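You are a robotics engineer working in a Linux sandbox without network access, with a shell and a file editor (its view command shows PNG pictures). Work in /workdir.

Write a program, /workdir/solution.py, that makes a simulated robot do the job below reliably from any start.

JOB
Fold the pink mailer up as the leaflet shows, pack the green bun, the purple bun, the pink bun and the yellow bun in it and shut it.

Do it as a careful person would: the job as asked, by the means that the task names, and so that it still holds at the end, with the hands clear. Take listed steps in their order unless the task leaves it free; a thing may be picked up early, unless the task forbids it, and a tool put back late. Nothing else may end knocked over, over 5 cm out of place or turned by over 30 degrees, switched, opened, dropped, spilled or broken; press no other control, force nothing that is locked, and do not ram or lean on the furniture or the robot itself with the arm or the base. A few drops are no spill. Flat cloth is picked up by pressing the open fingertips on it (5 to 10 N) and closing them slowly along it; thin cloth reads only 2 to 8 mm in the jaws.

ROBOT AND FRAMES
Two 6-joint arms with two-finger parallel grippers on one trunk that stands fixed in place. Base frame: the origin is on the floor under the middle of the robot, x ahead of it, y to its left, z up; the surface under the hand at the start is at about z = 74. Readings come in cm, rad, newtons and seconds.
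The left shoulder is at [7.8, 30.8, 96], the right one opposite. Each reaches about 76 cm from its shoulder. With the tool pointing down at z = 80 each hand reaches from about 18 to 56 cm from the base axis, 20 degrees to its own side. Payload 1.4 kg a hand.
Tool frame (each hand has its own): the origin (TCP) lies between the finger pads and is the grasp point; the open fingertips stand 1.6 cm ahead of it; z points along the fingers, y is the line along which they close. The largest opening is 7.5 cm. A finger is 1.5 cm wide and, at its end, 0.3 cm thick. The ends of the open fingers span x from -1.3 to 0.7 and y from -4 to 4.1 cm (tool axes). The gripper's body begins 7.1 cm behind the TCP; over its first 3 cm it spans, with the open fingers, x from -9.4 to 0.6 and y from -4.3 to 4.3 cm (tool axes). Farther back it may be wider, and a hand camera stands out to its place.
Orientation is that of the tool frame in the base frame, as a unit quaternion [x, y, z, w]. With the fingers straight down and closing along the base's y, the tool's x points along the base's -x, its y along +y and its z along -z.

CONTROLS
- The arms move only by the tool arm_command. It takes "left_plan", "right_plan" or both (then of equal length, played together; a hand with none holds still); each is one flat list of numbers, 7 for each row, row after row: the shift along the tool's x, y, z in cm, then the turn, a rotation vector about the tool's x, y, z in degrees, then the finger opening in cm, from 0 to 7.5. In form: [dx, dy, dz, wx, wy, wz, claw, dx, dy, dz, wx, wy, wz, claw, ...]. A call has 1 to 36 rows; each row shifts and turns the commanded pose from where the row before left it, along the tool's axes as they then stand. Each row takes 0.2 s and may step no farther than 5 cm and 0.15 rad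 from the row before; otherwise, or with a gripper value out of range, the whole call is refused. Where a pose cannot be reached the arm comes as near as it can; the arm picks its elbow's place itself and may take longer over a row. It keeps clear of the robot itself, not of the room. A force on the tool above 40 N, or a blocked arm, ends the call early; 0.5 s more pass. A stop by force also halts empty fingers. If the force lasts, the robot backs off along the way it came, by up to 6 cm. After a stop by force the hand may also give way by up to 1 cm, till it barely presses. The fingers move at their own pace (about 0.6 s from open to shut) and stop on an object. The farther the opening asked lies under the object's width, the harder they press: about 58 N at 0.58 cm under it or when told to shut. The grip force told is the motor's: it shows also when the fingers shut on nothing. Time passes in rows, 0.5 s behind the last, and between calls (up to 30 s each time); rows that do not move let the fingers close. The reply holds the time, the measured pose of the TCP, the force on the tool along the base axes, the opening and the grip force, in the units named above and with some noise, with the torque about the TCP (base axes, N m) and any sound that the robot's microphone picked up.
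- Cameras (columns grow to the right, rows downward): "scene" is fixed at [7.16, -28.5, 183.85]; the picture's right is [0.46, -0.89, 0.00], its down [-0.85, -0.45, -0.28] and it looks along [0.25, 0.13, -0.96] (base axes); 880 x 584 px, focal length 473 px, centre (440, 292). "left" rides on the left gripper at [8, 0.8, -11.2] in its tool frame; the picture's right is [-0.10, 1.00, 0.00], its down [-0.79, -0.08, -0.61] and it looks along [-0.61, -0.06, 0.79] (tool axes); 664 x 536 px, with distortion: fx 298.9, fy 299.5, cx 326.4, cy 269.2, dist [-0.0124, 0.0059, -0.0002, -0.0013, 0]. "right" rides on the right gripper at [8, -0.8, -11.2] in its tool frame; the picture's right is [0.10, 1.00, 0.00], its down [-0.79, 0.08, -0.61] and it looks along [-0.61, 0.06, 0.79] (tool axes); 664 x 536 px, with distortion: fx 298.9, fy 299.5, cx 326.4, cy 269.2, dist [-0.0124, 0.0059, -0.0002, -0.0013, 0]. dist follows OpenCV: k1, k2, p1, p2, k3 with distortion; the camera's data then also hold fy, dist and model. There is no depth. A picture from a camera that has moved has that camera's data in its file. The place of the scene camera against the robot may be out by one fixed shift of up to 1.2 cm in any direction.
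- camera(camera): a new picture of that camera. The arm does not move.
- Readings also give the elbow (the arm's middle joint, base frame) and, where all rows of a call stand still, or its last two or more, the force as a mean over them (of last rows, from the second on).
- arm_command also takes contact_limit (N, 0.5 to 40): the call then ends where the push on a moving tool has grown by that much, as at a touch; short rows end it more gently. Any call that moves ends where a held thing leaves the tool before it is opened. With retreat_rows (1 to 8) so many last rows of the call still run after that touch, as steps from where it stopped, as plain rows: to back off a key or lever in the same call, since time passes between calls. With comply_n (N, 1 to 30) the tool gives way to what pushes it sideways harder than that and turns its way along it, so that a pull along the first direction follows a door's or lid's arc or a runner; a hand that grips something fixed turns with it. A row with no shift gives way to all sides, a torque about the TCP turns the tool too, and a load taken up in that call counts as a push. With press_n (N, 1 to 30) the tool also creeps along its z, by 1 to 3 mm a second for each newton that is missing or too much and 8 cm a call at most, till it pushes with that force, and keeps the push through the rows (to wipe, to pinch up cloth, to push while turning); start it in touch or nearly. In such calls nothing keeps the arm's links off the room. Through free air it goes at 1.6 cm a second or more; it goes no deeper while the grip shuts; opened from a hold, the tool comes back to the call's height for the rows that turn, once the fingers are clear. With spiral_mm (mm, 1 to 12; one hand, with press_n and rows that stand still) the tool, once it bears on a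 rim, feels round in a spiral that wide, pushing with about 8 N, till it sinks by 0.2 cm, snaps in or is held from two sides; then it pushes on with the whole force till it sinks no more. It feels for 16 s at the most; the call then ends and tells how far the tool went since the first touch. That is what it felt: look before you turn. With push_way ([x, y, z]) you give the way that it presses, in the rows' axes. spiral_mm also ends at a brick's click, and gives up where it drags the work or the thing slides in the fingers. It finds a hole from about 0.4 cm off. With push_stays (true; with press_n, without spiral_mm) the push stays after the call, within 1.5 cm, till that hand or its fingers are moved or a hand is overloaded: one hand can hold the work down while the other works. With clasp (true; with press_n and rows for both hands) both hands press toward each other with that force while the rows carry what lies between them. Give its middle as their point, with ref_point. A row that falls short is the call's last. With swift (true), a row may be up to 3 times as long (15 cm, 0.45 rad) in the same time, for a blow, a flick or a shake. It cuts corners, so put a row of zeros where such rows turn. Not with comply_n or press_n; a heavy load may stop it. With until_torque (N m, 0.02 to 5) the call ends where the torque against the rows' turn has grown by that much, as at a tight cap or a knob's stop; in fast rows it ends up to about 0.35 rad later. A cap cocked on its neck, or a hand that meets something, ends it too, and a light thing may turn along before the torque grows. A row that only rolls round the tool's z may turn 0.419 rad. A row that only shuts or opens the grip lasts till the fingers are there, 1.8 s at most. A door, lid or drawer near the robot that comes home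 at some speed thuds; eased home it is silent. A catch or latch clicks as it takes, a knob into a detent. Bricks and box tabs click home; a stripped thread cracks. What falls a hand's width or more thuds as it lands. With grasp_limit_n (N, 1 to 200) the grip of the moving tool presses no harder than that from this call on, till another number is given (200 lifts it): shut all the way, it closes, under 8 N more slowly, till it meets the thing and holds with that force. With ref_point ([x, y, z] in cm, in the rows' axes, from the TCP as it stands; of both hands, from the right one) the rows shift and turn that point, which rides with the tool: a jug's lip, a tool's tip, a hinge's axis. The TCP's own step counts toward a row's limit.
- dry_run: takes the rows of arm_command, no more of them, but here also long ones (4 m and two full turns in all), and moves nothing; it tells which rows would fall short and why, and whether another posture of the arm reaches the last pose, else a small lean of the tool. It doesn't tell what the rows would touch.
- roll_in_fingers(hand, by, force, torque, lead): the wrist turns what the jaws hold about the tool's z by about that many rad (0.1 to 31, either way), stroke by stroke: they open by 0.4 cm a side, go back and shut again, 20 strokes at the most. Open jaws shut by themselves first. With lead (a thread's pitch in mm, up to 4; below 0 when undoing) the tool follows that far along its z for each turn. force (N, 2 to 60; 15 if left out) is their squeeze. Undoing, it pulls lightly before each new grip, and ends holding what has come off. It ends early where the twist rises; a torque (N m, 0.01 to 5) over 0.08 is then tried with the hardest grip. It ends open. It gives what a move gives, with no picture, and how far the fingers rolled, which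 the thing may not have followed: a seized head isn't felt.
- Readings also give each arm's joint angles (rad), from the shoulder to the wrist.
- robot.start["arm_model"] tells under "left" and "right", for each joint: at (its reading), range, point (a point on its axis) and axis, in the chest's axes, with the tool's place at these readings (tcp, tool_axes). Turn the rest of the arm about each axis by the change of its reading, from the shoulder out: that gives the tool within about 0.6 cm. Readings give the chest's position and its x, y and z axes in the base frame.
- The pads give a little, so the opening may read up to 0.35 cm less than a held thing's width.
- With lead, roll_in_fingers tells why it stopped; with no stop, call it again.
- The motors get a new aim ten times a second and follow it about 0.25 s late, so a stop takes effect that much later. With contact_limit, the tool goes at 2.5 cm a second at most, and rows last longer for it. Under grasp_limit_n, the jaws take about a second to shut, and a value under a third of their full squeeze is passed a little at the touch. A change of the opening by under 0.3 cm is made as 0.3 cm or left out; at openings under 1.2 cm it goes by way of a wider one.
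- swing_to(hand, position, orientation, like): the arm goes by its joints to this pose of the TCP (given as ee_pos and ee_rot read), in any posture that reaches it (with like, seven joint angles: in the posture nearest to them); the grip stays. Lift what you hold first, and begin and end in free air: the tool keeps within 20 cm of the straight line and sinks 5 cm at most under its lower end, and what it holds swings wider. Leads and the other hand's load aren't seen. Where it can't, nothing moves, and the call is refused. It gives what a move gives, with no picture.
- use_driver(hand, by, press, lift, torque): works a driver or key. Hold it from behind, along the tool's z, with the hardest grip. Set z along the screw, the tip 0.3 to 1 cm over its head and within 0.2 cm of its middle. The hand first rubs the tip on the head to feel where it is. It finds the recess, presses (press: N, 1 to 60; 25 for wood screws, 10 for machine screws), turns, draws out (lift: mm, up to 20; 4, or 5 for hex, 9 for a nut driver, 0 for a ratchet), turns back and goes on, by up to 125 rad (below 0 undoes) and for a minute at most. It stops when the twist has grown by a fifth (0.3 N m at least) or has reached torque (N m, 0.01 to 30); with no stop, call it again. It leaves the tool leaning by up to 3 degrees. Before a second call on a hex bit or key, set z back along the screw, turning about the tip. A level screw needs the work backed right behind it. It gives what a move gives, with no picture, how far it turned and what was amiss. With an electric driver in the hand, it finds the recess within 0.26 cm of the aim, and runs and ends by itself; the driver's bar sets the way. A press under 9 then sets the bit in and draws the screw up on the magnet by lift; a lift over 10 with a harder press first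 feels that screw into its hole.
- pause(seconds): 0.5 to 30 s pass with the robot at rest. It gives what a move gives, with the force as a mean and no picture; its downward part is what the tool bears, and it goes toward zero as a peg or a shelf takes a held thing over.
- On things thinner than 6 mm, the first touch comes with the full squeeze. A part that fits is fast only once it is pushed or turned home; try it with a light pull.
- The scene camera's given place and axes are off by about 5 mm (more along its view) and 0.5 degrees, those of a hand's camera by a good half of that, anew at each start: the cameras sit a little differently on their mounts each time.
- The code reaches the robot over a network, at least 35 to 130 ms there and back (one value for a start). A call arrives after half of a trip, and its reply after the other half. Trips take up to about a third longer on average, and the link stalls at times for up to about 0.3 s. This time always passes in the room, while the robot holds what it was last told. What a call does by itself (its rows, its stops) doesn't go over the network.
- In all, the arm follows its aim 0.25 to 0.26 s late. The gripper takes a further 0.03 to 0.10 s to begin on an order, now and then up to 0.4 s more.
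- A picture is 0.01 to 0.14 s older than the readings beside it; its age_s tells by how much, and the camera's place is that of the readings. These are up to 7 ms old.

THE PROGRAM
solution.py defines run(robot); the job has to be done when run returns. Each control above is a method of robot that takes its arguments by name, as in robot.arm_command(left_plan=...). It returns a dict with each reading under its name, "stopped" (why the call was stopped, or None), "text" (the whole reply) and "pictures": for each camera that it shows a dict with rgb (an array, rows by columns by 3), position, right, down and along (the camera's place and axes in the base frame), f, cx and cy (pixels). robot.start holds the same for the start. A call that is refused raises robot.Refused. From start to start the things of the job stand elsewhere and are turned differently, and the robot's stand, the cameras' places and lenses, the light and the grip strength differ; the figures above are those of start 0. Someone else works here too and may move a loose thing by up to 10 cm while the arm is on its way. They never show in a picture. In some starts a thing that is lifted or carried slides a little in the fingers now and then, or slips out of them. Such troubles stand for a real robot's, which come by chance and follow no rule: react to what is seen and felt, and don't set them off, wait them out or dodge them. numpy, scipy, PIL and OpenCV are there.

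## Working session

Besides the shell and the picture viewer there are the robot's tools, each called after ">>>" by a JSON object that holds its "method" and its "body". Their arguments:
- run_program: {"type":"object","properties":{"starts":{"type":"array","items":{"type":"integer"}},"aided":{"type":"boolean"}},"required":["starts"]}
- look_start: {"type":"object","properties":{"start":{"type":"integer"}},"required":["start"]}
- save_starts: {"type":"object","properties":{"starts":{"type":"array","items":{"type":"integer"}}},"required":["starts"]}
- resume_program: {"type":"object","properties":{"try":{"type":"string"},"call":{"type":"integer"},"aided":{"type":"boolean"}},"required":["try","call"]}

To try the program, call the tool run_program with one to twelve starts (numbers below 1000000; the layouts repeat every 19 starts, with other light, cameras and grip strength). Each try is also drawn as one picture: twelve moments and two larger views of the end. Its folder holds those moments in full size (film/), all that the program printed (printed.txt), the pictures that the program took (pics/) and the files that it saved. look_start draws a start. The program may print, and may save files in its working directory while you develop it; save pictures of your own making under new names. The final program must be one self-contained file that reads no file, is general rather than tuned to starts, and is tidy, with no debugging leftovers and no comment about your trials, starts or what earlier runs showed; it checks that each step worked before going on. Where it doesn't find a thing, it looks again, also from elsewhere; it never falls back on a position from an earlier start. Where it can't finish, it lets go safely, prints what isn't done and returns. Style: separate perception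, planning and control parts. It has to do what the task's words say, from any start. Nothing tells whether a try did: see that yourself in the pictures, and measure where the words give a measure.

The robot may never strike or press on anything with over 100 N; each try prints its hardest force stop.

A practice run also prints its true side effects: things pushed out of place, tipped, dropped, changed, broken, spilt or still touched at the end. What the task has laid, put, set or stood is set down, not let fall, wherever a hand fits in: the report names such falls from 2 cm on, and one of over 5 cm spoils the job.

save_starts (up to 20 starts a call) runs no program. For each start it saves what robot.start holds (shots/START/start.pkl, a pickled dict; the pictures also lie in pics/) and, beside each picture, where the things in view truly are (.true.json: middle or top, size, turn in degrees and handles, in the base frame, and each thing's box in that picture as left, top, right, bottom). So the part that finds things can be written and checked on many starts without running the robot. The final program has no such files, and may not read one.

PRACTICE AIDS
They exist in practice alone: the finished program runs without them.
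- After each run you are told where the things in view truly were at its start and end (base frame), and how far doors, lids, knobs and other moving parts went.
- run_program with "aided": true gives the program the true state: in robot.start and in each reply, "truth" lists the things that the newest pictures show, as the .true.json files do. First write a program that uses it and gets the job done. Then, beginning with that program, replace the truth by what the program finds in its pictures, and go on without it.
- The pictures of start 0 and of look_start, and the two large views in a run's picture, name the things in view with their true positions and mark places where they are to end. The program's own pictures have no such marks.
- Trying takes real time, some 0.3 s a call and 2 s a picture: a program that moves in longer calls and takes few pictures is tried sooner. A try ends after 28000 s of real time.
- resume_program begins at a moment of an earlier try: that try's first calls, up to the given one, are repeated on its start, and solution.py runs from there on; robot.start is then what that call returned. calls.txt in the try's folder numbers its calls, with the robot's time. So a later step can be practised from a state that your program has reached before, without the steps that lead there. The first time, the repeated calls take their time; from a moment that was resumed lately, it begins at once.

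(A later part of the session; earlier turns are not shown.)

```bash
cd /workdir/dev; cat src/37_plan*; cat src/35_room*
```

```text
# ======================================================================== planning: holds and places

def rest_after(peak):
    """The angle to which a crease springs back after it has been held at this one."""
    return 0.625 * (peak - 6)


def between(a, b, count):
    """States of the mailer from just after a up to b."""
    return [Mailer(blend(a.pose, b.pose, s), {n: a.angles[n] + s * (b.angles[n] - a.angles[n]) for n in SHAPES})
            for s in np.arange(1, count + 1) / count]


def mirrored(hand, x, y, yaw):
    """A place on the table that is given for the right hand."""
    return on_table(x, -SIDE[hand] * y, -SIDE[hand] * yaw)


class Grip:
    """A hand's hold on both faces of a flap, given on the flat blank for the right hand."""

    def __init__(self, hand, panel, point, way, camera_way):
        flip = np.array([1, -SIDE[hand], 1])
        self.hand, self.panel = hand, panel
        self.local = place(flip * (*point, CARD / 2), aim(flip * (*way, 0), flip * (*camera_way, 0)))

    def pose(self, mailer):
        return mailer.frame(self.panel) @ self.local


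def ear_grip(hand, wall, slant=38, high=4.25, out=3.5):
    """From the side, slanting down toward the wall's crease, with the camera on that crease's side."""
    x = 1 if wall == "back" else -1
    return Grip(hand, "%s %s ear" % (hand, wall), (x * (HALF_DEPTH + high), -12.5 - out), (-x * sind(slant), cosd(slant)), (-x, 0))


def scoop_grip(hand):
    """On a back ear that has only just left the table."""
    return ear_grip(hand, "back", 20, 3.25, 3.2)


def wall_grip(hand, slant=10, along=9.3):
    """From above on the front wall, toward the hand's own end."""
    return Grip(hand, "front", (-HALF_DEPTH - 4.9, -along), (cosd(slant), sind(slant)), (0, -1))


def wing_grip(hand, slant=42):
    """From the side, slanting down, with the camera below."""
    return Grip(hand, hand + " wing", (17.4, -15.4), (-sind(slant), cosd(slant)), (-1, 0))


def tuck_grip(hand, slant=65):
    """From the side, slanting down, with the camera above."""
    return Grip(hand, "tuck", (25.6, -9.4), (-cosd(slant), sind(slant)), (0, 1))


def upright(hand, roll=0, forward=0, inward=0):
    """Tool pointing down, rolled so that its camera goes outward, with its tip leaning forward and inward."""
    s = SIDE[hand]
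    return turn("x", -s * inward) @ turn("y", -forward) @ aim((0, 0, -1), (-cosd(roll), s * sind(roll), 0))


def parked(hand):
    return place((27, 42 * SIDE[hand], 98), upright(hand))


class World:
    """What is known of the things on the table, and how well a move would fit among them. Packed buns are in the mailer's frame."""
    AMPLE = 1.5

    def __init__(self, cal):
        self.cal = cal
        self.mailer = None
        self.leaflet = np.zeros((0, 3))
        self.table_edge, self.table_sides = 26.0, dict.fromkeys(HANDS, 54.0)
        self.buns, self.packed = {}, {}

    def standing(self):
        """All buns whose places are known, in the base frame."""
        return [*self.buns.values(), *(bun.moved(self.mailer.pose) for bun in self.packed.values())]

    def things(self, without=()):
        return np.vstack([self.leaflet] + [bun.dots() for name, bun in self.buns.items() if name not in without])

    def arm(self, hand, pose, width):
        q = self.cal[hand].joints_for(pose)
        return None if q is None else whole_arm_balls(self.cal[hand].frames(q), width)

    def hand_score(self, hand, mailer, pose, width=0.0, other_arm=None, touching=False, without=()):
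        """About the least room (cm) that the arm has; ten degrees to a joint's end count as one cm."""
        q = self.cal[hand].joints_for(pose)
        margin = joint_margin(q)
        if margin < -10:
            return margin / 10
        card = mailer.dots(without)
        card = card[apply(inverse(pose), card)[:, 2] < (-1.5 if touching else -0.5)]
        packed = [bun.moved(mailer.pose).dots() for bun in self.packed.values()]
        gaps = Room(self.cal[hand], np.vstack([card, self.things(without), *packed]), other_arm).gaps(q, width)
        gaps["hand"] += 1.0
        gaps["table"] += 2.0 if touching else 0.5
        return min(self.AMPLE, margin / 10, *gaps.values())

    def best_pose(self, hand, poses, width, other_arm, touching=False):
        """The first of the poses that has the most room, after its score."""
        scored = [(self.hand_score(hand, self.mailer, pose, width, other_arm, touching) - 0.01 * i, pose) for i, pose in enumerate(poses)]
        return max(scored, key=lambda found: found[0])

    def seen_share(self, hand, pose, bun):
        """The share of a bun that the robot's own stand doesn't hide from the hand's camera."""
        lines = np.linspace((pose @ self.cal[hand].mount())[:3, 3], apply(bun.frame(), COVER), 16)
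        return float((PLATE.distance(lines.reshape(-1, 3)).reshape(16, -1).min(0) > 0).mean())

    def least_hiding(self, hand, eye, points):
        """A resting pose in which the arm hides few of these points from an eye."""
        ways = (points - eye) / np.linalg.norm(points - eye, axis=1)[:, None]

        def hidden(pose):
            centres, radii = self.arm(hand, pose, 7.5)
            off = ((centres - eye) ** 2).sum(1)[:, None] - ((centres - eye) @ ways.T) ** 2
            return (off < (radii[:, None] + 1) ** 2).any(0).mean()

        poses = [parked(hand)] + [place((x, y * SIDE[hand], 97), upright(hand)) for x, y in ((8, 49), (-2, 46), (24, 6))]
        return poses[int(np.argmin([hidden(pose) + 0.05 * i for i, pose in enumerate(poses)]))]

    def reach_score(self, hand, mailer, poses, other_arm=None):
        """The same for a hand whose room at the mailer itself doesn't depend on where that stands."""
        card, room, scores = mailer.dots()[::3], Room(self.cal[hand], self.things(), other_arm), [self.AMPLE]
        for pose in poses:
            q = self.cal[hand].joints_for(pose)
            scores.append(joint_margin(q) / 10)
            if scores[-1] > -1:
                gaps = dict(room.gaps(q, 2.0), table=self.AMPLE)
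                scores += [*gaps.values(), gap_to_balls(*arm_balls(self.cal[hand].frames(q)), card)]
        return min(scores)

    def stand_score(self, mailer):
        """The least room (cm) between the mailer and the other things or the table's edge."""
        dots = mailer.dots()[::2]
        base = apply(mailer.pose, DOTS["base"][:4])
        near = cKDTree(self.things()).query(dots, distance_upper_bound=4)[0].min() - 1.0
        near = min(near, Solid([np.vstack([self.leaflet, self.leaflet - (0, 0, 20)])]).distance(dots).min() - 1.0)
        return min(self.AMPLE, near, PLATE.distance(dots).min(), base[:, 0].min() - self.table_edge + 1.5)

    def best_stand(self, hand, wish, score):
        """The place near the wished one (given for the right hand) that `score` likes best."""
        def rated(change):
            return score(mirrored(hand, *(np.array(wish) + change))) - 0.02 * np.linalg.norm(change * (1, 0.7, 0.4))

        change = np.zeros(3)
        for step in (4.0, 2.0, 2.0, 1.0, 1.0):
            steps = [np.array(s) * (1, 2, 3) * step for s in itertools.product((0, -1, 1), repeat=3) if np.abs(s).sum() < 3]
            change = max((change + s for s in steps), key=rated)
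        note("stand", np.array(wish), np.array(wish) + change, "%.2f" % score(mirrored(hand, *(np.array(wish) + change))))  # DEV
        return mirrored(hand, *(np.array(wish) + change))

    def held_score(self, grip, states, approach=0.0):
        """Room for a hand that holds a flap through these states, and for its way to the first."""
        wing = [grip.hand + " wing"] * ("back" in grip.panel)
        scores = [min(self.hand_score(grip.hand, m, grip.pose(m), without=wing), self.stand_score(m)) for m in states]
        if approach:
            scores.append(self.hand_score(grip.hand, states[0], grip.pose(states[0]) @ shift(0, 0, -approach), 3.0))
        return min(scores)


POKE_WIDTH, POKE_LEAN, SCOOP_ANGLE, SCOOP_WIDTH = 5.0, 8.0, 48.0, 2.4


def poke_pose(hand, mailer, out, height):
    """The outer finger's tip beside the back ear's end, `out` from the ear's crease."""
    s = SIDE[hand]
    return mailer.pose @ place((7.9, s * (12.5 + out), height), upright(hand, inward=POKE_LEAN), (0, s * (POKE_WIDTH / 2 + PAD), TIP))


def scoop_poses(grip, mailer):
    """Beside the raised ear, and with the ear between the fingers."""
    pose = grip.pose(mailer.folded({grip.panel: SCOOP_ANGLE}))
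    return shift(*mailer.pose[:3, :3] @ (0, 4 * SIDE[grip.hand], 0)) @ pose, pose


def pressing_poses(hand, mailer, spots, rolls=(0, 40, 90, -40)):
    """The fingertips on the flat card."""
    for (x, y), roll, forward in itertools.product(spots, rolls, (0, 18)):
        if roll == 0 or forward == 0:
            yield mailer.pose @ place((x, y, CARD), upright(hand, roll, forward), (0.65 * (forward > 0), 0, TIP))


def plan_scoop(world, hand):
    """The room that this hand has for scooping its back ear up, and the pose in which the other holds the blank meanwhile."""
    mailer, helper = world.mailer, OTHER[hand]
    beside, around = scoop_poses(scoop_grip(hand), mailer)
    poses = (poke_pose(hand, mailer, 5.5, 2.5), poke_pose(hand, mailer, 5.5, 0), shift(0, 0, 2) @ beside, around)
    room = min(world.hand_score(hand, mailer, pose, POKE_WIDTH, touching=True) for pose in poses)
    score, hold = world.best_pose(helper, pressing_poses(helper, mailer, [(7.9, y * SIDE[helper]) for y in (7, 3)]), 4.0,
                                  world.arm(hand, poke_pose(hand, mailer, 3, 0), 5.0), touching=True)
    return min(room, score) + 0.01 * SIDE[hand] * yaw_of(mailer.pose), hand, hold


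def lift_states(grip, mailer, peak):
    return [mailer.folded({"back": a, grip.panel: SCOOP_ANGLE - a / 5}) for a in (0, peak / 2, peak)]


def crease_states(grip, mailer, peak):
    """On the way to a deep fold the held ear is bent back a little, which keeps the hand off the table."""
    wall = HINGES[grip.panel][0]
    return [mailer.folded({wall: a, grip.panel: -14 * np.clip((a - peak + 40) / 40, 0, 1)}) for a in (90, peak - 32, peak - 16, peak)]


PUSHES = {"back ear": ((7.15, 15.7), (104, 50), (50, 50)), "front ear": ((-7.15, 15.7), (55, 58), (70, 47)),
          "wing": ((16.6, 15.6), (100, 45), (45, 40))}
SHUT_TIPS = block((-1.3, 0.65), (-0.47, 0.47), [TIP])


def handed(hand, pose):
    """A pose that is given for the right hand, mirrored for the left."""
    flip = np.diag([1, -SIDE[hand], 1, 1])
    return flip @ pose @ flip


def touch_pose(frame, spot, attitude, lead):
    """The shut fingertips against a panel's outer face, at a spot given on the flat blank, or by `lead` beyond."""
    attitude, middle = shift(*-attitude[:3, 3]) @ attitude, SHUT_TIPS.mean(0)
    ahead = (apply(attitude, SHUT_TIPS - middle) @ frame[:3, 2]).max()
    return place(apply(frame, (*spot, lead - ahead)), attitude, middle)


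def push_pose(hand, mailer, kind, angle, lead=0.0):
    """On an ear or a wing that is folded by this angle. The table gives the spot, and the tool's heading and slope at first and last."""
    flap, share = hand + " " + kind, np.clip(angle / 150, 0, 1)
    (x, y), first, last = PUSHES[kind]
    heading, slope = (1 - share, share) @ np.array([first, last])
    attitude = handed(hand, turn("z", heading) @ aim((cosd(slope), 0, -sind(slope)), (0, 0, -1)) @ turn("z", 108))
    return touch_pose(mailer.folded({flap: angle}).frame(flap), (x, SIDE[hand] * y), mailer.pose @ attitude, lead)


ON_LID, ON_TUCK, OFF_MIDDLE = 3.1, 3.8, 2.0


def backstop_pose(hand, mailer, lead=0.0):
    """The shut fingertips against the back wall, from the hand's own side."""
    attitude = handed(hand, turn("z", 108) @ aim((cosd(23), 0, -sind(23)), (0, 0, -1)) @ turn("z", 96))
    return touch_pose(mailer.frame("back"), (HALF_DEPTH + 4.8, (OFF_MIDDLE - 0.5) * SIDE[hand]), mailer.pose @ attitude, lead)


def ridge_point(mailer, lid, tuck, beyond):
    """A point on the outer face of the tuck, `beyond` its crease, or on the lid for a distance below 0."""
    state = Mailer(np.eye(4), dict(mailer.angles, lid=lid, tuck=tuck))
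    return apply(state.frame("tuck" if beyond > 0 else "lid"), (21.41 + beyond, 0, 0))


def ridge_tip(hand, beyond, opening):
    """The edge of the front fingertip in the tool's frame, or of the rear one for a distance below 0."""
    return -0.3, -np.sign(beyond) * SIDE[hand] * (opening / 2 + PAD), TIP


def ridge_row(hand, mailer, lid, tuck, beyond, lean, opening):
    """The fingers astride the tuck's crease: the front tip is on that point of the tuck, or the rear one on the lid."""
    point = ridge_point(mailer, lid, tuck, beyond) - (0, SIDE[hand] * OFF_MIDDLE, 0)
    return mailer.pose @ place(point, upright(hand, 90, lean), ridge_tip(hand, beyond, opening)), opening


def wedge_row(hand, mailer, lid, tuck, clear=0.0):
    """The front tip on the tuck, and the rear one so much clear of the lid."""
    span = ridge_point(mailer, lid, tuck, -ON_LID) + clear * np.array([cosd(lid), 0, sind(lid)]) - ridge_point(mailer, lid, tuck, ON_TUCK)
    return ridge_row(hand, mailer, lid, tuck, ON_TUCK, np.degrees(np.arctan2(span[2], span[0])), np.linalg.norm(span) - 2 * PAD)


def closing_rows(hand, mailer):
    """The way that shuts the lid: (pose, opening, the fingertip that steers: 1 for the front one, -1 for the rear one, 0 for none)."""
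    rows = [(*ridge_row(hand, mailer, lid, tuck, ON_TUCK, lean, 6.5), 1) for lid, tuck, lean in ((0, 42, 10), (5, 52, 6), (14, 63, 2), (21, 74, -2))]
    rows += [(*wedge_row(hand, mailer, *row), 1) for row in ((25, 82, 1.0), (28, 88, 0.8), (30, 94, 0.5), (32, 100, 0.2), (33, 105, 0))]
    rows += [(*wedge_row(hand, mailer, *row), -1) for row in ((35, 110), (40, 112), (46, 113), (52, 113), (58, 113))]
    return rows + [(*ridge_row(hand, mailer, lid, 0, -ON_LID, lean, opening), -1 * (lid < 85)) for lid, lean, opening in
                   ((63, 35, 3.7), (68, 32, 3.7), (73, 22, 3.9), (78, 10, 4.2), (84, 4, 4.4), (89, 0, 4.4), (93, 0, 4.4))]


def end_state(hand, mailer, outer, rolled):
    """The mailer with one end's outer wall raised and its inner wall rolled over by so much in all."""
    return mailer.folded({hand + " outer": outer, hand + " top": rolled / 2, hand + " inner": rolled / 2})


def end_push_row(hand, mailer, outer, rolled, reach, lean, along=-0.5):
    """The shut fingertips under the inner wall, `reach` beyond its crease."""
    s = SIDE[hand]
    point = apply(inverse(mailer.pose) @ end_state(hand, mailer, outer, rolled).frame(hand + " inner"), (along, s * (19.8 + reach), 0))
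    return mailer.pose @ place(point, upright(hand, 0, 28, lean), (-0.3, -s * 0.47, TIP)), 0.0


def roll_row(hand, mailer, outer, rolled, reach, along=-0.5):
    """One fingertip on the inner wall, `reach` beyond its crease, and the other on the outer wall."""
    s = SIDE[hand]
    inner = apply(inverse(mailer.pose) @ end_state(hand, mailer, outer, rolled).frame(hand + " inner"), (along, s * (19.8 + reach), 0))
    low = min(4.3, inner[2])
    inward, up = HALF_LENGTH + CARD / 2 + low * cosd(outer) - s * inner[1], inner[2] - low * sind(outer)
    lean = np.degrees(np.arctan2(up, inward))
    span = np.hypot(inward, up) - 0.4 * sind(lean)
    return mailer.pose @ place(inner, upright(hand, 0, 28, lean), (-0.3, -s * (span / 2 + 0.3 * sind(lean)), TIP)), span


ROLL = ((82, 40, 4.4), (84, 55, 4.4), (85, 75, 4.4), (85, 95, 4.4), (85, 110, 4.5), (85, 125, 4.7), (86, 140, 5.0), (87, 155, 5.3),
        (88, 162, 5.3))


def ears_pose(hand, mailer, height):
    """The fingers astride both ears of the hand's own end."""
    return mailer.pose @ place((0.15, SIDE[hand] * 12.5, height), upright(hand, 0, 35))


def seat_pose(hand, mailer, height):
    """The shut fingertips over the top of a rolled end wall."""
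    return mailer.pose @ place((0, SIDE[hand] * 12.3, height), upright(hand, 0, 28), (0.65, 0, TIP))


def watch_poses(hand, point):
    """Places from which the hand's camera has the point well in view."""
    for around, height, far in itertools.product((50, 70, 30, 90), (24, 30), (20, 14)):
        way = np.array([cosd(around), -SIDE[hand] * sind(around), 0])
        yield place(point - far * way + (0, 0, height), aim(0.45 * way + (0, 0, -1), -way))


# ======================================================================== planning: what is in the way

class Solid:
    """A union of convex parts, each given by its corners."""

    def __init__(self, parts):
        planes = [np.unique(ConvexHull(p).equations.round(5), axis=0) for p in parts]
        self.starts = np.cumsum([0] + [len(p) for p in planes[:-1]])
        self.planes = np.vstack(planes)
        self.corners = np.vstack(parts)

    def distance(self, points):
        """Distance of each point, below 0 inside (a little too small beyond the edges)."""
        heights = self.planes[:, :3] @ points.T + self.planes[:, 3:]
        return np.maximum.reduceat(heights, self.starts, axis=0).min(0)


def _finger():
    """One finger in the tool's frame with its pad at y = 0, from slices (z, least x, thickness)."""
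    slices = [(TIP, -1.3, 0.3), (-1.3, -3.6, 0.95), (-3.0, -6.0, 1.7), (-4.2, -9.2, 2.6), (-6.6, -9.9, 2.6)]
    rings = [block((x, 0.65), (0, thick), [z]) for z, x, thick in slices]
    return Solid([np.vstack(pair) for pair in zip(rings, rings[1:])])


FINGER = _finger()
PALM = Solid([block((-9.4, 0.6), (-4.3, 4.3), (-7.1, -9.0)), block((-7.6, -1.2), (-3.2, 3.2), (-9.0, -20.0)),
              block((-9.5, -7.6), (-2, 2), (-9.0, -10.5)), block((-1.2, 8.0), (-1.2, 1.2), (-11.6, -12.6)),
              apply(shift(8.45, 0, -12) @ turn("y", -38), block((-1.2, 1.2), (-2.0, 2.0), (-1.2, 1.2)))])
SHOULDER = np.array([(5.8 * cosd(a), 5.8 * sind(a), z) for a in range(0, 360, 45) for z in (-10, 6)])
PLATE = Solid([block((-12, 16.2), (-43.5, 43.5), (79, 86.3)), block((2, 8), (-3, 3), (86, 190))] + [apply(arm_foot(h), SHOULDER) for h in HANDS])
PAD = 0.17


def hand_corners(width):
    finger = FINGER.corners + (0, width / 2 + PAD, 0)
    return np.vstack([PALM.corners, finger, finger * (1, -1, 1)])


def arm_balls(frames):
    """Centres and radii of balls that cover the arm behind the hand."""
    chains = [(1, (0, 0, 0), (0, 0, 26.4), 4.8, 5), (2, (-6, 0, 0), (-6, 0, 24.5), 4.2, 7), (3, (-2, 0, 7.4), (-8, 0, 7.4), 4.0, 3)]
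    centres = np.vstack([apply(frames[i], np.linspace(a, b, n)) for i, a, b, _, n in chains])
    return centres, np.concatenate([[radius] * n for *_, radius, n in chains])


def hand_balls(pose, width):
    """Rough cover of the hand, for keeping the two hands apart."""
    y = width / 2 + 1
    balls = np.array([(-0.5, s * (y - 0.6), 0.3, 1.6) for s in (1, -1)] + [(-2, s * y, -2.5, 2.8) for s in (1, -1)]
                     + [(x, s * max(y, 2), -6, 3.3) for s in (1, -1) for x in (-1.7, -7.3)]
                     + [(-4.4, 0, z, 4.0) for z in (-10, -13.5, -17)] + [(3, 0, -11.8, 2.0), (8.2, 0, -11.8, 2.6)])
    return apply(pose, balls[:, :3]), balls[:, 3]


def gap_to_points(pose, width, points, fingers=True):
    """Least distance from the hand to any of the points; card between the pads doesn't count."""
    local = apply(inverse(pose), points)
    local = local[(np.abs(local - (0, 0, -9)) < (13, 10, 14)).all(1)]
    if not len(local):
        return 3.0
    gap = PALM.distance(local).min()
    local[:, 1] = np.abs(local[:, 1]) - width / 2 - PAD
    local = local[(local[:, 1] > (0.25 if width < 1 else -3)) | (local[:, 2] < -6.6)]
    return min(gap, FINGER.distance(local).min()) if fingers and len(local) else gap


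def gap_to_balls(centres, radii, points, sizes=0.0):
    square = (centres ** 2).sum(1)[:, None] + (points ** 2).sum(1) - 2 * centres @ points.T
    if np.isscalar(sizes):
        return float((np.sqrt(np.maximum(square.min(1), 0)) - radii).min()) - sizes
    return float((np.sqrt(np.maximum(square, 0)) - radii[:, None] - sizes).min())


def whole_arm_balls(frames, width):
    return tuple(np.concatenate(pair) for pair in zip(arm_balls(frames), hand_balls(frames[-1], width)))


def joint_margin(q):
    return -90.0 if q is None else float(np.degrees(np.minimum(q - JOINT_LOW, JOINT_HIGH - q).min()))


class Room:
    """What one arm has to keep clear of: the table, the robot's own stand and other arm, and things given as points."""

    def __init__(self, cal, points, other_arm=None, load=0.0):
        self.cal, self.points, self.other_arm, self.load = cal, points, other_arm, load
        self.ceiling = np.inf

    def gaps(self, q, width):
        frames = self.cal.frames(q)
        pose = frames[-1]
        centres, radii = whole_arm_balls(frames, width)
        corners, as_read = hand_corners(width), arm_frames(self.cal.hand, q)
        gaps = {"table": min(apply(pose, corners)[:, 2].min(), (centres[:15, 2] - radii[:15]).min()) - TABLE,
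                "stand": min(PLATE.distance(apply(as_read[-1], corners)).min() - 1.0,
                             (PLATE.distance(whole_arm_balls(as_read, width)[0][5:]) - radii[5:]).min()),
                "hand": gap_to_points(pose, width, self.points),
                "arm": gap_to_balls(centres[:15], radii[:15], self.points)}
        if self.load:
            gaps["load"] = min(gap_to_balls(pose[None, :3, 3], self.load, self.points), pose[2, 3] - 0.85 * self.load - TABLE,
                               self.ceiling - pose[2, 3])
        if self.other_arm is not None:
            gaps["other arm"] = gap_to_balls(centres, radii, *self.other_arm) - 1.0
        return gaps

    def gap(self, q, width):
        return min(self.gaps(q, width).values())

    def _free(self, a, b, width, ends, safe):
        """The postures and their gaps along a straight joint-space line, or None if it isn't free."""
        span = float(np.abs(b - a) @ (45, 45, 35, 25, 20, 12)) + 1e-9
        way, s = [], 0.0
        while True:
            q = a + (b - a) * s
            gap = self.gap(q, width)
            need = min([safe] + [g - 0.2 + 4 * np.linalg.norm(q - end) for end, g in ends])
            if gap < need:
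                return None
            way.append((q, gap))
            if s == 1.0:
                return way
            s = min(1.0, s + float(np.clip(1.5 * gap, 1.0, 4.0)) / span)

    def _detours(self, q):
        pose = self.cal.frames(q)[-1]
        inward = np.r_[0.4 * ((30, 32 * SIDE[self.cal.hand]) - pose[:2, 3]), 14]
        tried = [shift(0, 0, up) @ pose @ shift(0, 0, -back) for up, back in ((5, 0), (11, 0), (20, 0), (0, 2), (0, 5), (0, 10), (3, 3), (8, 8))]
        tried += [shift(*inward) @ pose, shift(-7, 0, 8) @ pose, shift(0, 8 * SIDE[self.cal.hand], 7) @ pose]
        return [self.cal.joints_for(p) for p in tried]

    def _level_detours(self, begin, end):
        a, b = (self.cal.frames(q)[-1] for q in (begin, end))
        asides = ((0, 0), (7, 0), (-7, 0), (0, 7), (0, -7), (14, 0), (-12, 0))
        return [self.cal.joints_for(shift(x, y, 0) @ blend(a, b, s)) for x, y in asides for s in np.arange(0.1, 1, 0.2)]

    def route(self, begin, end, width):
        """Postures, each with its gap, along a free way between two postures; None if none is found. A load is kept low."""
        level = max(self.cal.frames(q)[-1][2, 3] for q in (begin, end))
        for rise, safe in itertools.product((3.5, 9, np.inf) if self.load else [np.inf], (2.5, 1.4, 0.6)):
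            self.ceiling = level + rise
            way = self._route(begin, end, width, safe)
            if way is not None:
                return way
        return None

    def _route(self, begin, end, width, safe):
        ends = [(q, self.gap(q, width)) for q in (begin, end)]
        direct = self._free(begin, end, width, ends, safe)
        if direct is not None:
            return direct
        hand, random = self.cal.hand, np.random.default_rng(0)
        nodes = self._detours(begin) + self._detours(end) + self._detours((begin + end) / 2)
        nodes += [self.cal.joints_for(place((x, y * SIDE[hand], 104), aim((0.4, 0, -1), (-1, 0, 0)))) for x, y in ((30, 42), (34, 22))]
        nodes += self._level_detours(begin, end) if self.load else []
        edges = {}
        for _ in range(4):
            nodes = [q for q in nodes if joint_margin(q) > 1 and self.gap(q, width) > 0.4 * safe]
            points = np.array([begin, end] + nodes)
            lengths = np.linalg.norm(points[:, None] - points, axis=2) + 0.05
            while True:
                for (i, j), way in edges.items():
                    lengths[i, j] *= way is not None
                before = dijkstra(lengths, indices=0, return_predecessors=True)[1]
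                path = [1]
                while path[-1] > 0:
                    path.append(before[path[-1]])
                if path[-1] < 0:
                    break
                steps = list(zip(path[:0:-1], path[-2::-1]))
                for i, j in sorted(steps, key=lambda step: step[1] != 1):
                    if (i, j) not in edges:
                        edges[i, j] = self._free(points[i], points[j], width, ends, safe)
                    if edges[i, j] is None:
                        break
                else:
                    return [stop for step in steps for stop in edges[step]]
            nodes += [q + random.normal(0, 0.3, 6) for q in (begin, end, (begin + end) / 2) for _ in range(8)]
        return None
```

```bash
cd /workdir/dev; cat src/40_control*; cat src/50_hands*
```

```text
# ======================================================================== control

class Rig:
    """Both arms, driven by true poses in the base frame."""
    ROWS_PER_CALL = 36

    def __init__(self, robot):
        self.robot = robot
        self.state = robot.start
        self.aim = {h: self.read(h) for h in HANDS}
        self.opening = {h: float(min(7.5, self.width(h))) for h in HANDS}
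        self.mounts = {h: inverse(self.read(h)) @ View(h, robot.start["pictures"][h]).told for h in HANDS}
        self.cal, self.clicks = {}, 0
        self.start_afresh()

    def start_afresh(self):
        """Forget all that was learnt about the arms and the cameras."""
        self.cal.update({h: Calibration(h, self.mounts[h]) for h in HANDS})
        self.trim = {h: np.zeros(3) for h in HANDS}
        self.card_colour, self.scene_pose = {}, None

    def read(self, hand):
        pose = shift(*self.state[hand + "_ee_pos"])
        pose[:3, :3] = Rotation.from_quat(self.state[hand + "_ee_rot"]).as_matrix()
        return pose

    def at(self, hand):
        """Where the tool truly is."""
        return self.cal[hand].true(self.read(hand))

    def goal(self, hand):
        """Where the tool is meant to be: its aim, less the trim that makes up for the soft joints."""
        return shift(*-self.trim[hand]) @ self.cal[hand].true(self.aim[hand])

    def lag(self, hand):
        """How far the tool is held off its goal."""
        return self.at(hand)[:3, 3] - self.goal(hand)[:3, 3]

    def force(self, hand):
        return np.array(self.state.get(hand + "_mean force", self.state[hand + "_ft_force"]), float)

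    def width(self, hand):
        return float(self.state[hand + "_width"])

    def look(self, camera):
        view = View(camera, self.robot.camera(camera=camera)["pictures"][camera])
        if camera in HANDS:
            cal = self.cal[camera]
            view.read = view.told @ inverse(cal.nominal_mount)
            view.pose = cal.true(view.read) @ cal.mount()
        elif self.scene_pose is not None:
            view.pose = self.scene_pose
        if camera in self.card_colour:
            view.classify(self.card_colour[camera])
        return view

    def rows(self, hand, poses, opening=None, step=3.0, swing=7.0, rest=0):
        """Rows (pose, opening) through the given poses, at most `step` cm and `swing` degrees each."""
        opening = self.opening[hand] if opening is None else opening
        last, rows = self.goal(hand), []
        for pose in [poses] if isinstance(poses, np.ndarray) else poses:
            change = untwist(inverse(last) @ pose)
            count = max(1, int(np.ceil(max(np.linalg.norm(change[:3]) / step, np.linalg.norm(change[3:]) / swing) - 0.01)))
            rows += [(blend(last, pose, (i + 1) / count), opening) for i in range(count)]
            last = pose
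        return rows + [(last, opening)] * rest

    def route_rows(self, hand, way, opening):
        """Rows along a route: long ones in the open and short ones near things."""
        poses = [self.cal[hand].frames(q)[-1] for q, _ in way]
        costs = [0.0]
        for a, b, (_, gap) in zip(poses, poses[1:], way[1:]):
            change = untwist(inverse(a) @ b)
            pace = float(np.clip(0.35 + 0.25 * gap, 0.35, 1.0))
            costs.append(costs[-1] + 1e-6 + max(np.linalg.norm(change[:3]) / 4.4, np.linalg.norm(change[3:]) / 7.8) / pace)
        joints = np.array([q for q, _ in way])
        stops = np.linspace(0, costs[-1], int(costs[-1]) + 2)[1:]
        joints = np.stack([np.interp(stops, costs, column) for column in joints.T], 1)
        return self.rows(hand, [self.cal[hand].frames(q)[-1] for q in joints], opening, step=4.8, swing=8.4)

    def play(self, plans, holding=True, **options):
        """Play rows for one or both hands. A stop is a setback, but not that of a hand that isn't meant to hold."""
        count = max(len(rows) for rows in plans.values())
        left = {hand: rows + rows[-1:] * (count - len(rows)) for hand, rows in plans.items()}
        while any(left.values()):
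            call, aims = {}, {}
            for hand, rows in left.items():
                flat, last = [], self.aim[hand]
                for pose, self.opening[hand] in rows[:self.ROWS_PER_CALL]:
                    step = untwist(inverse(last) @ self.cal[hand].read_for(shift(*self.trim[hand]) @ pose))
                    step = np.round(step / max(1, np.linalg.norm(step[:3]) / 4.95, np.linalg.norm(step[3:]) / 8.55), 4)
                    flat += [*map(float, step), round(float(np.clip(self.opening[hand], 0, 7.5)), 3)]
                    last = last @ twist(step)
                call[hand + "_plan"], aims[hand] = flat, last
            self.state, played = self.robot.arm_command(**call, **options), self.ROWS_PER_CALL
            self.aim.update(aims)
            self.clicks += len(re.findall(r"^heard.*click", self.state["text"], re.M))
            for hand in HANDS:
                fell_short = hand + " hand out of reach" in self.state["text"]
                if fell_short or (self.state["stopped"] and hand in plans):
                    miss, self.aim[hand] = np.linalg.norm((self.aim[hand] - self.read(hand))[:3, 3]), self.read(hand)
                    if fell_short and miss > 2.0 and not self.state["stopped"]:
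                        raise FellShort("the %s hand fell short" % hand)
            if self.state["stopped"]:
                row = re.search(r"stopped in row (\d+).*left the tool", self.state["text"])
                if holding or not row:
                    raise Setback("the arm was stopped: %s" % self.state["stopped"])
                played = max(1, int(row.group(1)) - 1)
            left = {hand: rows[played:] for hand, rows in left.items()}

    def retrim(self, hand, axes=(0, 0, 1)):
        """In free air: from the next move on, aim off by as much as the tool now lags along these axes."""
        self.trim[hand] = np.clip(self.trim[hand] - self.lag(hand), -1.5, 1.5) * axes

    def settle(self, hand, within=0.15):
        """In free air: trim the aim till the tool is at its goal."""
        pose = self.goal(hand)
        for _ in range(3):
            if np.linalg.norm(self.lag(hand)) > within:
                self.retrim(hand, (1, 1, 1))
                self.move(hand, pose)

    def move(self, hand, poses, opening=None, step=3.0, swing=7.0, rest=0, **options):
        self.play({hand: self.rows(hand, poses, opening, step, swing, rest)}, **options)

    def nudge(self, hand, by, **options):
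        self.move(hand, shift(*by) @ self.goal(hand), **options)

    def blended(self, hand, rows, step=1.0, swing=5.0):
        """Short rows through the given ones (pose, opening), with the opening changing evenly on the way."""
        fine, (last, width) = [], (self.goal(hand), self.opening[hand])
        for pose, opening in rows:
            change = untwist(inverse(last) @ pose)
            count = int(max(np.linalg.norm(change[:3]) / step, np.linalg.norm(change[3:]) / swing, abs(opening - width) / step)) + 1
            fine += [(blend(last, pose, s), width + s * (opening - width)) for s in np.arange(1, count + 1) / count]
            last, width = pose, opening
        return fine

    def follow(self, hand, rows, step=1.0, swing=5.0):
        self.play({hand: self.blended(hand, rows, step, swing)}, holding=False)

    def wait(self, seconds):
        self.state = self.robot.pause(seconds=seconds)

    def touch_down(self, hand, pose):
        """Go down onto what is expected at this pose. Returns how much higher it was met."""
        for depth in (0.5, 0.9, 1.3):
            self.move(hand, [shift(0, 0, 0.4) @ pose, shift(0, 0, -depth) @ pose][depth > 0.5:], step=1.5, rest=1)
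            if self.lag(hand)[2] > 0.25:
                return self.at(hand)[2, 3] - pose[2, 3]
        raise Setback("the fingers met nothing to bear on")


# ======================================================================== the job

class Hands:
    """Looking, and moving about among the things."""

    def __init__(self, robot):
        self.rig = Rig(robot)
        self.world = World(self.rig.cal)
        self.idle, self.grips = set(HANDS), {}

    @property
    def mailer(self):
        return self.world.mailer

    @mailer.setter
    def mailer(self, mailer):
        self.world.mailer = mailer

    def unblock_scene(self, points):
        """Put each arm where it hides the fewest of these points from the scene camera."""
        eye = self.rig.robot.start["pictures"]["scene"]["position"]
        for hand in HANDS:
            self.go(hand, self.world.least_hiding(hand, eye, points), 7.5)
            self.idle.add(hand)

    def find_blank(self, cameras):
        views = [self.rig.look(camera) for camera in cameras]
        blank = search_blank(views)
        if blank is None:
            raise Setback("the mailer was not found")
        self.mailer = Mailer(blank)
        return views

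    def survey(self):
        """Find the flat blank, the leaflet and the table's edge in the scene picture."""
        rig, world = self.rig, self.world
        rig.start_afresh()
        self.find_blank(CAMERAS)
        self.unblock_scene(self.mailer.dots())
        scene, = self.find_blank(["scene"])
        rig.card_colour["scene"] = scene.card_colour()
        scene.classify(rig.card_colour["scene"])
        for _ in range(2):
            fit = Fit([scene], self.mailer, {}, place_spread=(3, 3, 5))
            self.mailer, scene.pose = fit.mailer, fit.cameras[0]
        if fit.share()[0] < 0.5:
            raise Setback("the flat mailer was not made out")
        rig.scene_pose = scene.pose
        world.leaflet = leaflet_dots(find_leaflet([scene])[0])
        world.table_edge, world.table_sides = find_table([scene])
        note("survey", pose3(self.mailer.pose), fit.share(), "leaflet", world.leaflet[[0, 432]], "edge", world.table_edge)  # DEV

    def calibrate(self):
        """Look at the flat blank from several postures to learn each arm's errors."""
        rig, blank = self.rig, self.mailer.pose
        x, y = np.clip(blank[:2, 3], (30, -14), (38, 14))
        postures = [((2, 16, 22), (0.1, -0.1), 10), ((2, 16, 10), (0.0, -0.1), 90), ((-2, 12, 8), (0.1, -0.7), 85),
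                    ((9, 14, 9), (0.5, -0.4), 30), ((3, 24, 8), (-0.2, 0.1), 0), ((3, 14, 9), (-0.1, -0.5), 0),
                    ((8, 18, 12), (0.2, 0.0), 50)]
        seen = {h: [] for h in HANDS}
        for h in HANDS:
            self.park(h)
        for (dx, dy, dz), (lean_x, lean_y), roll in postures:
            plans = {}
            for h in HANDS:
                s = SIDE[h]
                attitude = aim((lean_x, s * lean_y, -1), (-cosd(roll), s * sind(roll), 0))
                plans[h] = rig.rows(h, place((x + dx, y + s * dy, TABLE + dz), attitude), step=4, swing=8)
            rig.play(plans)
            for h in HANDS:
                view = rig.look(h)
                camera, covariance, share = fit_camera_to_blank(view, blank, len(rig.cal[h].views) < 3)
                note("cal", h, share, untwist(inverse(view.pose) @ camera))  # DEV
                if share > 0.55:
                    rig.cal[h].add(view.read, camera, covariance)
                    seen[h].append(view)
        rig.play({h: rig.rows(h, [shift(0, 0, 6) @ rig.goal(h), parked(h)], step=4) for h in HANDS})
        self.unblock_scene(self.mailer.dots())
        self.observe(["scene"])
        moved, self.mailer = untwist(inverse(blank) @ self.mailer.pose), Mailer(blank)
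        note("blank moved", moved)  # DEV
        if np.linalg.norm(moved[:2]) > 0.4 or abs(moved[5]) > 1:
            raise Setback("the mailer was moved")
        for h in HANDS:
            cal = rig.cal[h]
            if len(seen[h]) < 4:
                raise Setback("the %s camera did not make out the flat mailer" % h)
            rig.card_colour[h] = np.median([view.card_colour() for view in seen[h]], axis=0)
            tips = find_fingertips(seen[h], cal.mount())
            if tips is not None:
                cal.fingertips = (FINGERTIPS, tips)
                cal.solve()
            note("x", cal.x)  # DEV

    def other_arm(self, hand):
        other = OTHER[hand]
        return self.world.arm(other, self.rig.goal(other), self.rig.opening[other])

    def go(self, hand, pose, opening=None, load=0.0):
        """Move to a pose by a free way, with a load of this radius."""
        rig, cal = self.rig, self.rig.cal[hand]
        opening = rig.opening[hand] if opening is None else opening
        self.idle.discard(hand)
        self.make_room(hand, [pose])
        room = Room(cal, np.vstack([self.mailer.dots(), self.world.things()]), self.other_arm(hand), load)
        begin, end = cal.joints_for(rig.goal(hand)), cal.joints_for(pose)
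        begin = arm_joints(hand, rig.read(hand)) if begin is None else begin
        way = None if joint_margin(end) < 1 else room.route(begin, end, BUN if load else max(opening, rig.opening[hand]))
        if way is None:
            note("no way", hand, joint_margin(end), end is not None and room.gaps(end, opening), room.gaps(begin, opening))  # DEV
            raise Setback("no free way for the %s hand" % hand)
        rig.play({hand: rig.route_rows(hand, way, opening)}, holding=bool(load))
        rig.retrim(hand)

    def stand_by(self, hand):
        """Take the hand out of the way, to where its camera sees the mailer."""
        poses = watch_poses(hand, apply(self.mailer.pose, (0, 6 * SIDE[hand], 3)))
        self.go(hand, self.world.best_pose(hand, poses, 3.0, self.other_arm(hand))[1], 3.0)
        self.idle.add(hand)

    def park(self, hand):
        self.go(hand, parked(hand))
        self.idle.add(hand)

    def make_room(self, hand, poses, states=()):
        """Park the other hand if it stands by where this one, or the mailer, is about to pass."""
        other = OTHER[hand]
        if other in self.idle:
            balls = self.other_arm(hand)
            arms = [arm for arm in (self.world.arm(hand, pose, 7.5) for pose in poses) if arm is not None]
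            if min([gap_to_balls(*balls, *arm) - 1.5 for arm in arms] + [gap_to_balls(*balls, m.dots()[::3]) for m in states] + [9]) < 2.0:
                self.park(other)

    def observe(self, cameras, scans=()):
        """Bring the model up to date from new pictures, trying the states of each scan. In doubt, look again and search."""
        views = [self.rig.look(camera) for camera in cameras]
        flat = [name for name, angle in self.mailer.angles.items() if abs(angle) < 4 and not name.endswith(("ear", "front", "back"))]
        spreads = {name: 0.5 if name in flat else 2.0 for name in SHAPES if name not in self.mailer.locked()}
        spreads["base"] = 0.1 if "base" in flat else 4.0
        spreads.update({name: 8.0 for scan in scans for name in scan[0]})
        expected = self.mailer.folded(dict.fromkeys(flat, 0.0))
        fit = self.fit(views, expected, spreads, scans)
        if fit.share()[0] < 0.48 and "scene" not in cameras:
            views.append(self.rig.look("scene"))
            fit = self.fit(views, expected, spreads, scans)
        if fit.share()[0] < 0.55:
            fit = max(fit, self.fit(views, search_mailer(views, expected), spreads, scans), key=lambda f: f.support.sum())
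        report(self, views, fit)  # DEV
        if fit.share()[0] < 0.4:
            raise Setback("the mailer was not made out")
        self.mailer = fit.mailer
        return fit

    @staticmethod
    def fit(views, mailer, spreads, scans):
        for _ in range(2):
            for scan in scans:
                mailer = best_of_scan(views, mailer, scan)
            fit = Fit(views, mailer, spreads)
            mailer = fit.mailer
        return fit

    def hold_down(self, hand, pose, width):
        """Press the open fingertips on the flat card."""
        self.go(hand, shift(0, 0, 2.5) @ pose, width)
        higher = self.rig.touch_down(hand, pose)
        self.rig.move(hand, shift(0, 0, higher - 0.7) @ pose)
        show(self, hand, "hold %.2f" % higher)  # DEV

    def lift_off(self, hand):
        self.rig.nudge(hand, (0, 0, 3.5))

    def pinch(self, grip):
        """Shut the fingers on a flap."""
        hand = grip.hand
        self.rig.move(hand, self.rig.goal(hand), 0.0, rest=3, grasp_limit_n=200)
        show(self, hand, "pinch %.2f" % self.rig.width(hand))  # DEV
        if not 0.08 < self.rig.width(hand) < 0.7:
            raise Setback("the %s hand missed a flap" % hand)
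        self.grips[hand] = grip

    def take(self, grip, opening=3.0, back=4.0, bend=(), scans=(), cameras=()):
        """Take hold of a flap that stands free. Shutting the fingers changes the creases by `bend`."""
        def held():
            return self.mailer.folded({name: self.mailer.angles[name] + by for name, by in bend})

        hand = grip.hand
        self.go(hand, grip.pose(held()) @ shift(0, 0, -back), opening)
        self.observe([hand, *cameras], scans)
        self.rig.move(hand, [grip.pose(held()) @ shift(0, 0, -back), grip.pose(held())], step=1.5)
        self.rig.settle(hand, 0.25)
        self.pinch(grip)
        self.mailer = held()
        return grip

    def take_best(self, grips):
        """Take whichever of these holds has the most room."""
        return self.take(max(grips, key=lambda grip: self.world.held_score(grip, [self.mailer], 4.0)))

    def let_go(self, hand, opening=3.0, back=4.0):
        pose = self.rig.goal(hand)
        self.grips.pop(hand, None)
        with contextlib.suppress(FellShort):
            self.rig.play({hand: [(pose, opening)] * 2 + self.rig.rows(hand, pose @ shift(0, 0, -back), opening, step=1.5)}, holding=False)

    def lead(self, grip, states, press=0.0, pace=1.0):
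        """Lead the held flap through these states of the mailer."""
        path = [self.mailer]
        for state in states:
            change = untwist(inverse(grip.pose(path[-1])) @ grip.pose(state))
            path += between(path[-1], state, int(max(np.linalg.norm(change[:3]) / 1.5, np.linalg.norm(change[3:]) / 5) / pace) + 1)
        poses = [shift(0, 0, -press) @ grip.pose(m) for m in path[1:]]
        self.make_room(grip.hand, poses[::-2], path[::-2])
        self.rig.move(grip.hand, poses)
        self.mailer = path[-1]
        show(self, grip.hand, "led w %.2f" % self.rig.width(grip.hand))  # DEV
        if self.rig.width(grip.hand) < 0.08:
            raise Setback("a flap slipped from the %s hand" % grip.hand)

    def carry(self, grip, wish, score):
        """Slide the mailer, with its creases at rest, to the best place near the wished one, or else near where it is."""
        rig, hand, here = self.rig, grip.hand, self.mailer.pose
        wish = wish or (here[0, 3], -SIDE[hand] * here[1, 3], -SIDE[hand] * yaw_of(here))
        stand = self.world.best_stand(hand, wish, lambda pose: score(self.mailer.moved(pose)))
        held = inverse(rig.at(hand)) @ here
        self.lead(grip, [self.mailer.moved(stand)], press=-0.1)
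        there = rig.at(hand) @ held
        self.mailer = self.mailer.moved(on_table(*there[:2, 3], yaw_of(there)))

    def steady(self, hand, *how):
        """Hold the mailer by its front wall, with the other hand out of the way."""
        grip = wall_grip(hand, *how)
        if hand in self.grips and np.allclose(self.grips[hand].local, grip.local):
            return self.grips[hand]
        self.release_all()
        return self.take(grip, 2.6, 4.5)

    def present(self, grip, poses, wish=None, folds=({},), staying=True, own_poses=lambda mailer: []):
        """Bring the mailer to where the other hand reaches `poses(mailer)` well, and hold it down or leave it there."""
        world = self.world

        def score(m):
            held = grip.pose(m)
            own = [held, held @ shift(0, 0, -5)] + own_poses(m)
            return min(world.stand_score(m), *(world.reach_score(grip.hand, m.folded(f), own) for f in folds),
                       world.reach_score(OTHER[grip.hand], m, poses(m), world.arm(grip.hand, held, 0.0) if staying else None))

        if not self.mailer.locked():
            self.lead(grip, [self.mailer.folded({"front": 88})])
        self.carry(grip, wish, score)
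        if staying:
            self.lead(grip, [self.mailer], press=0.3)
        else:
            self.release_all()
            self.observe(CAMERAS)

    def release_all(self):
        for grip in list(self.grips.values()):
            self.lead(grip, [self.mailer])
            self.let_go(grip.hand, 2.2, 4.5)
            self.stand_by(grip.hand)

    def expect(self, crease, least):
        if self.mailer.angles[crease] < least:
            raise Setback("the crease of the %s stands at only %.0f degrees" % (crease, self.mailer.angles[crease]))
```

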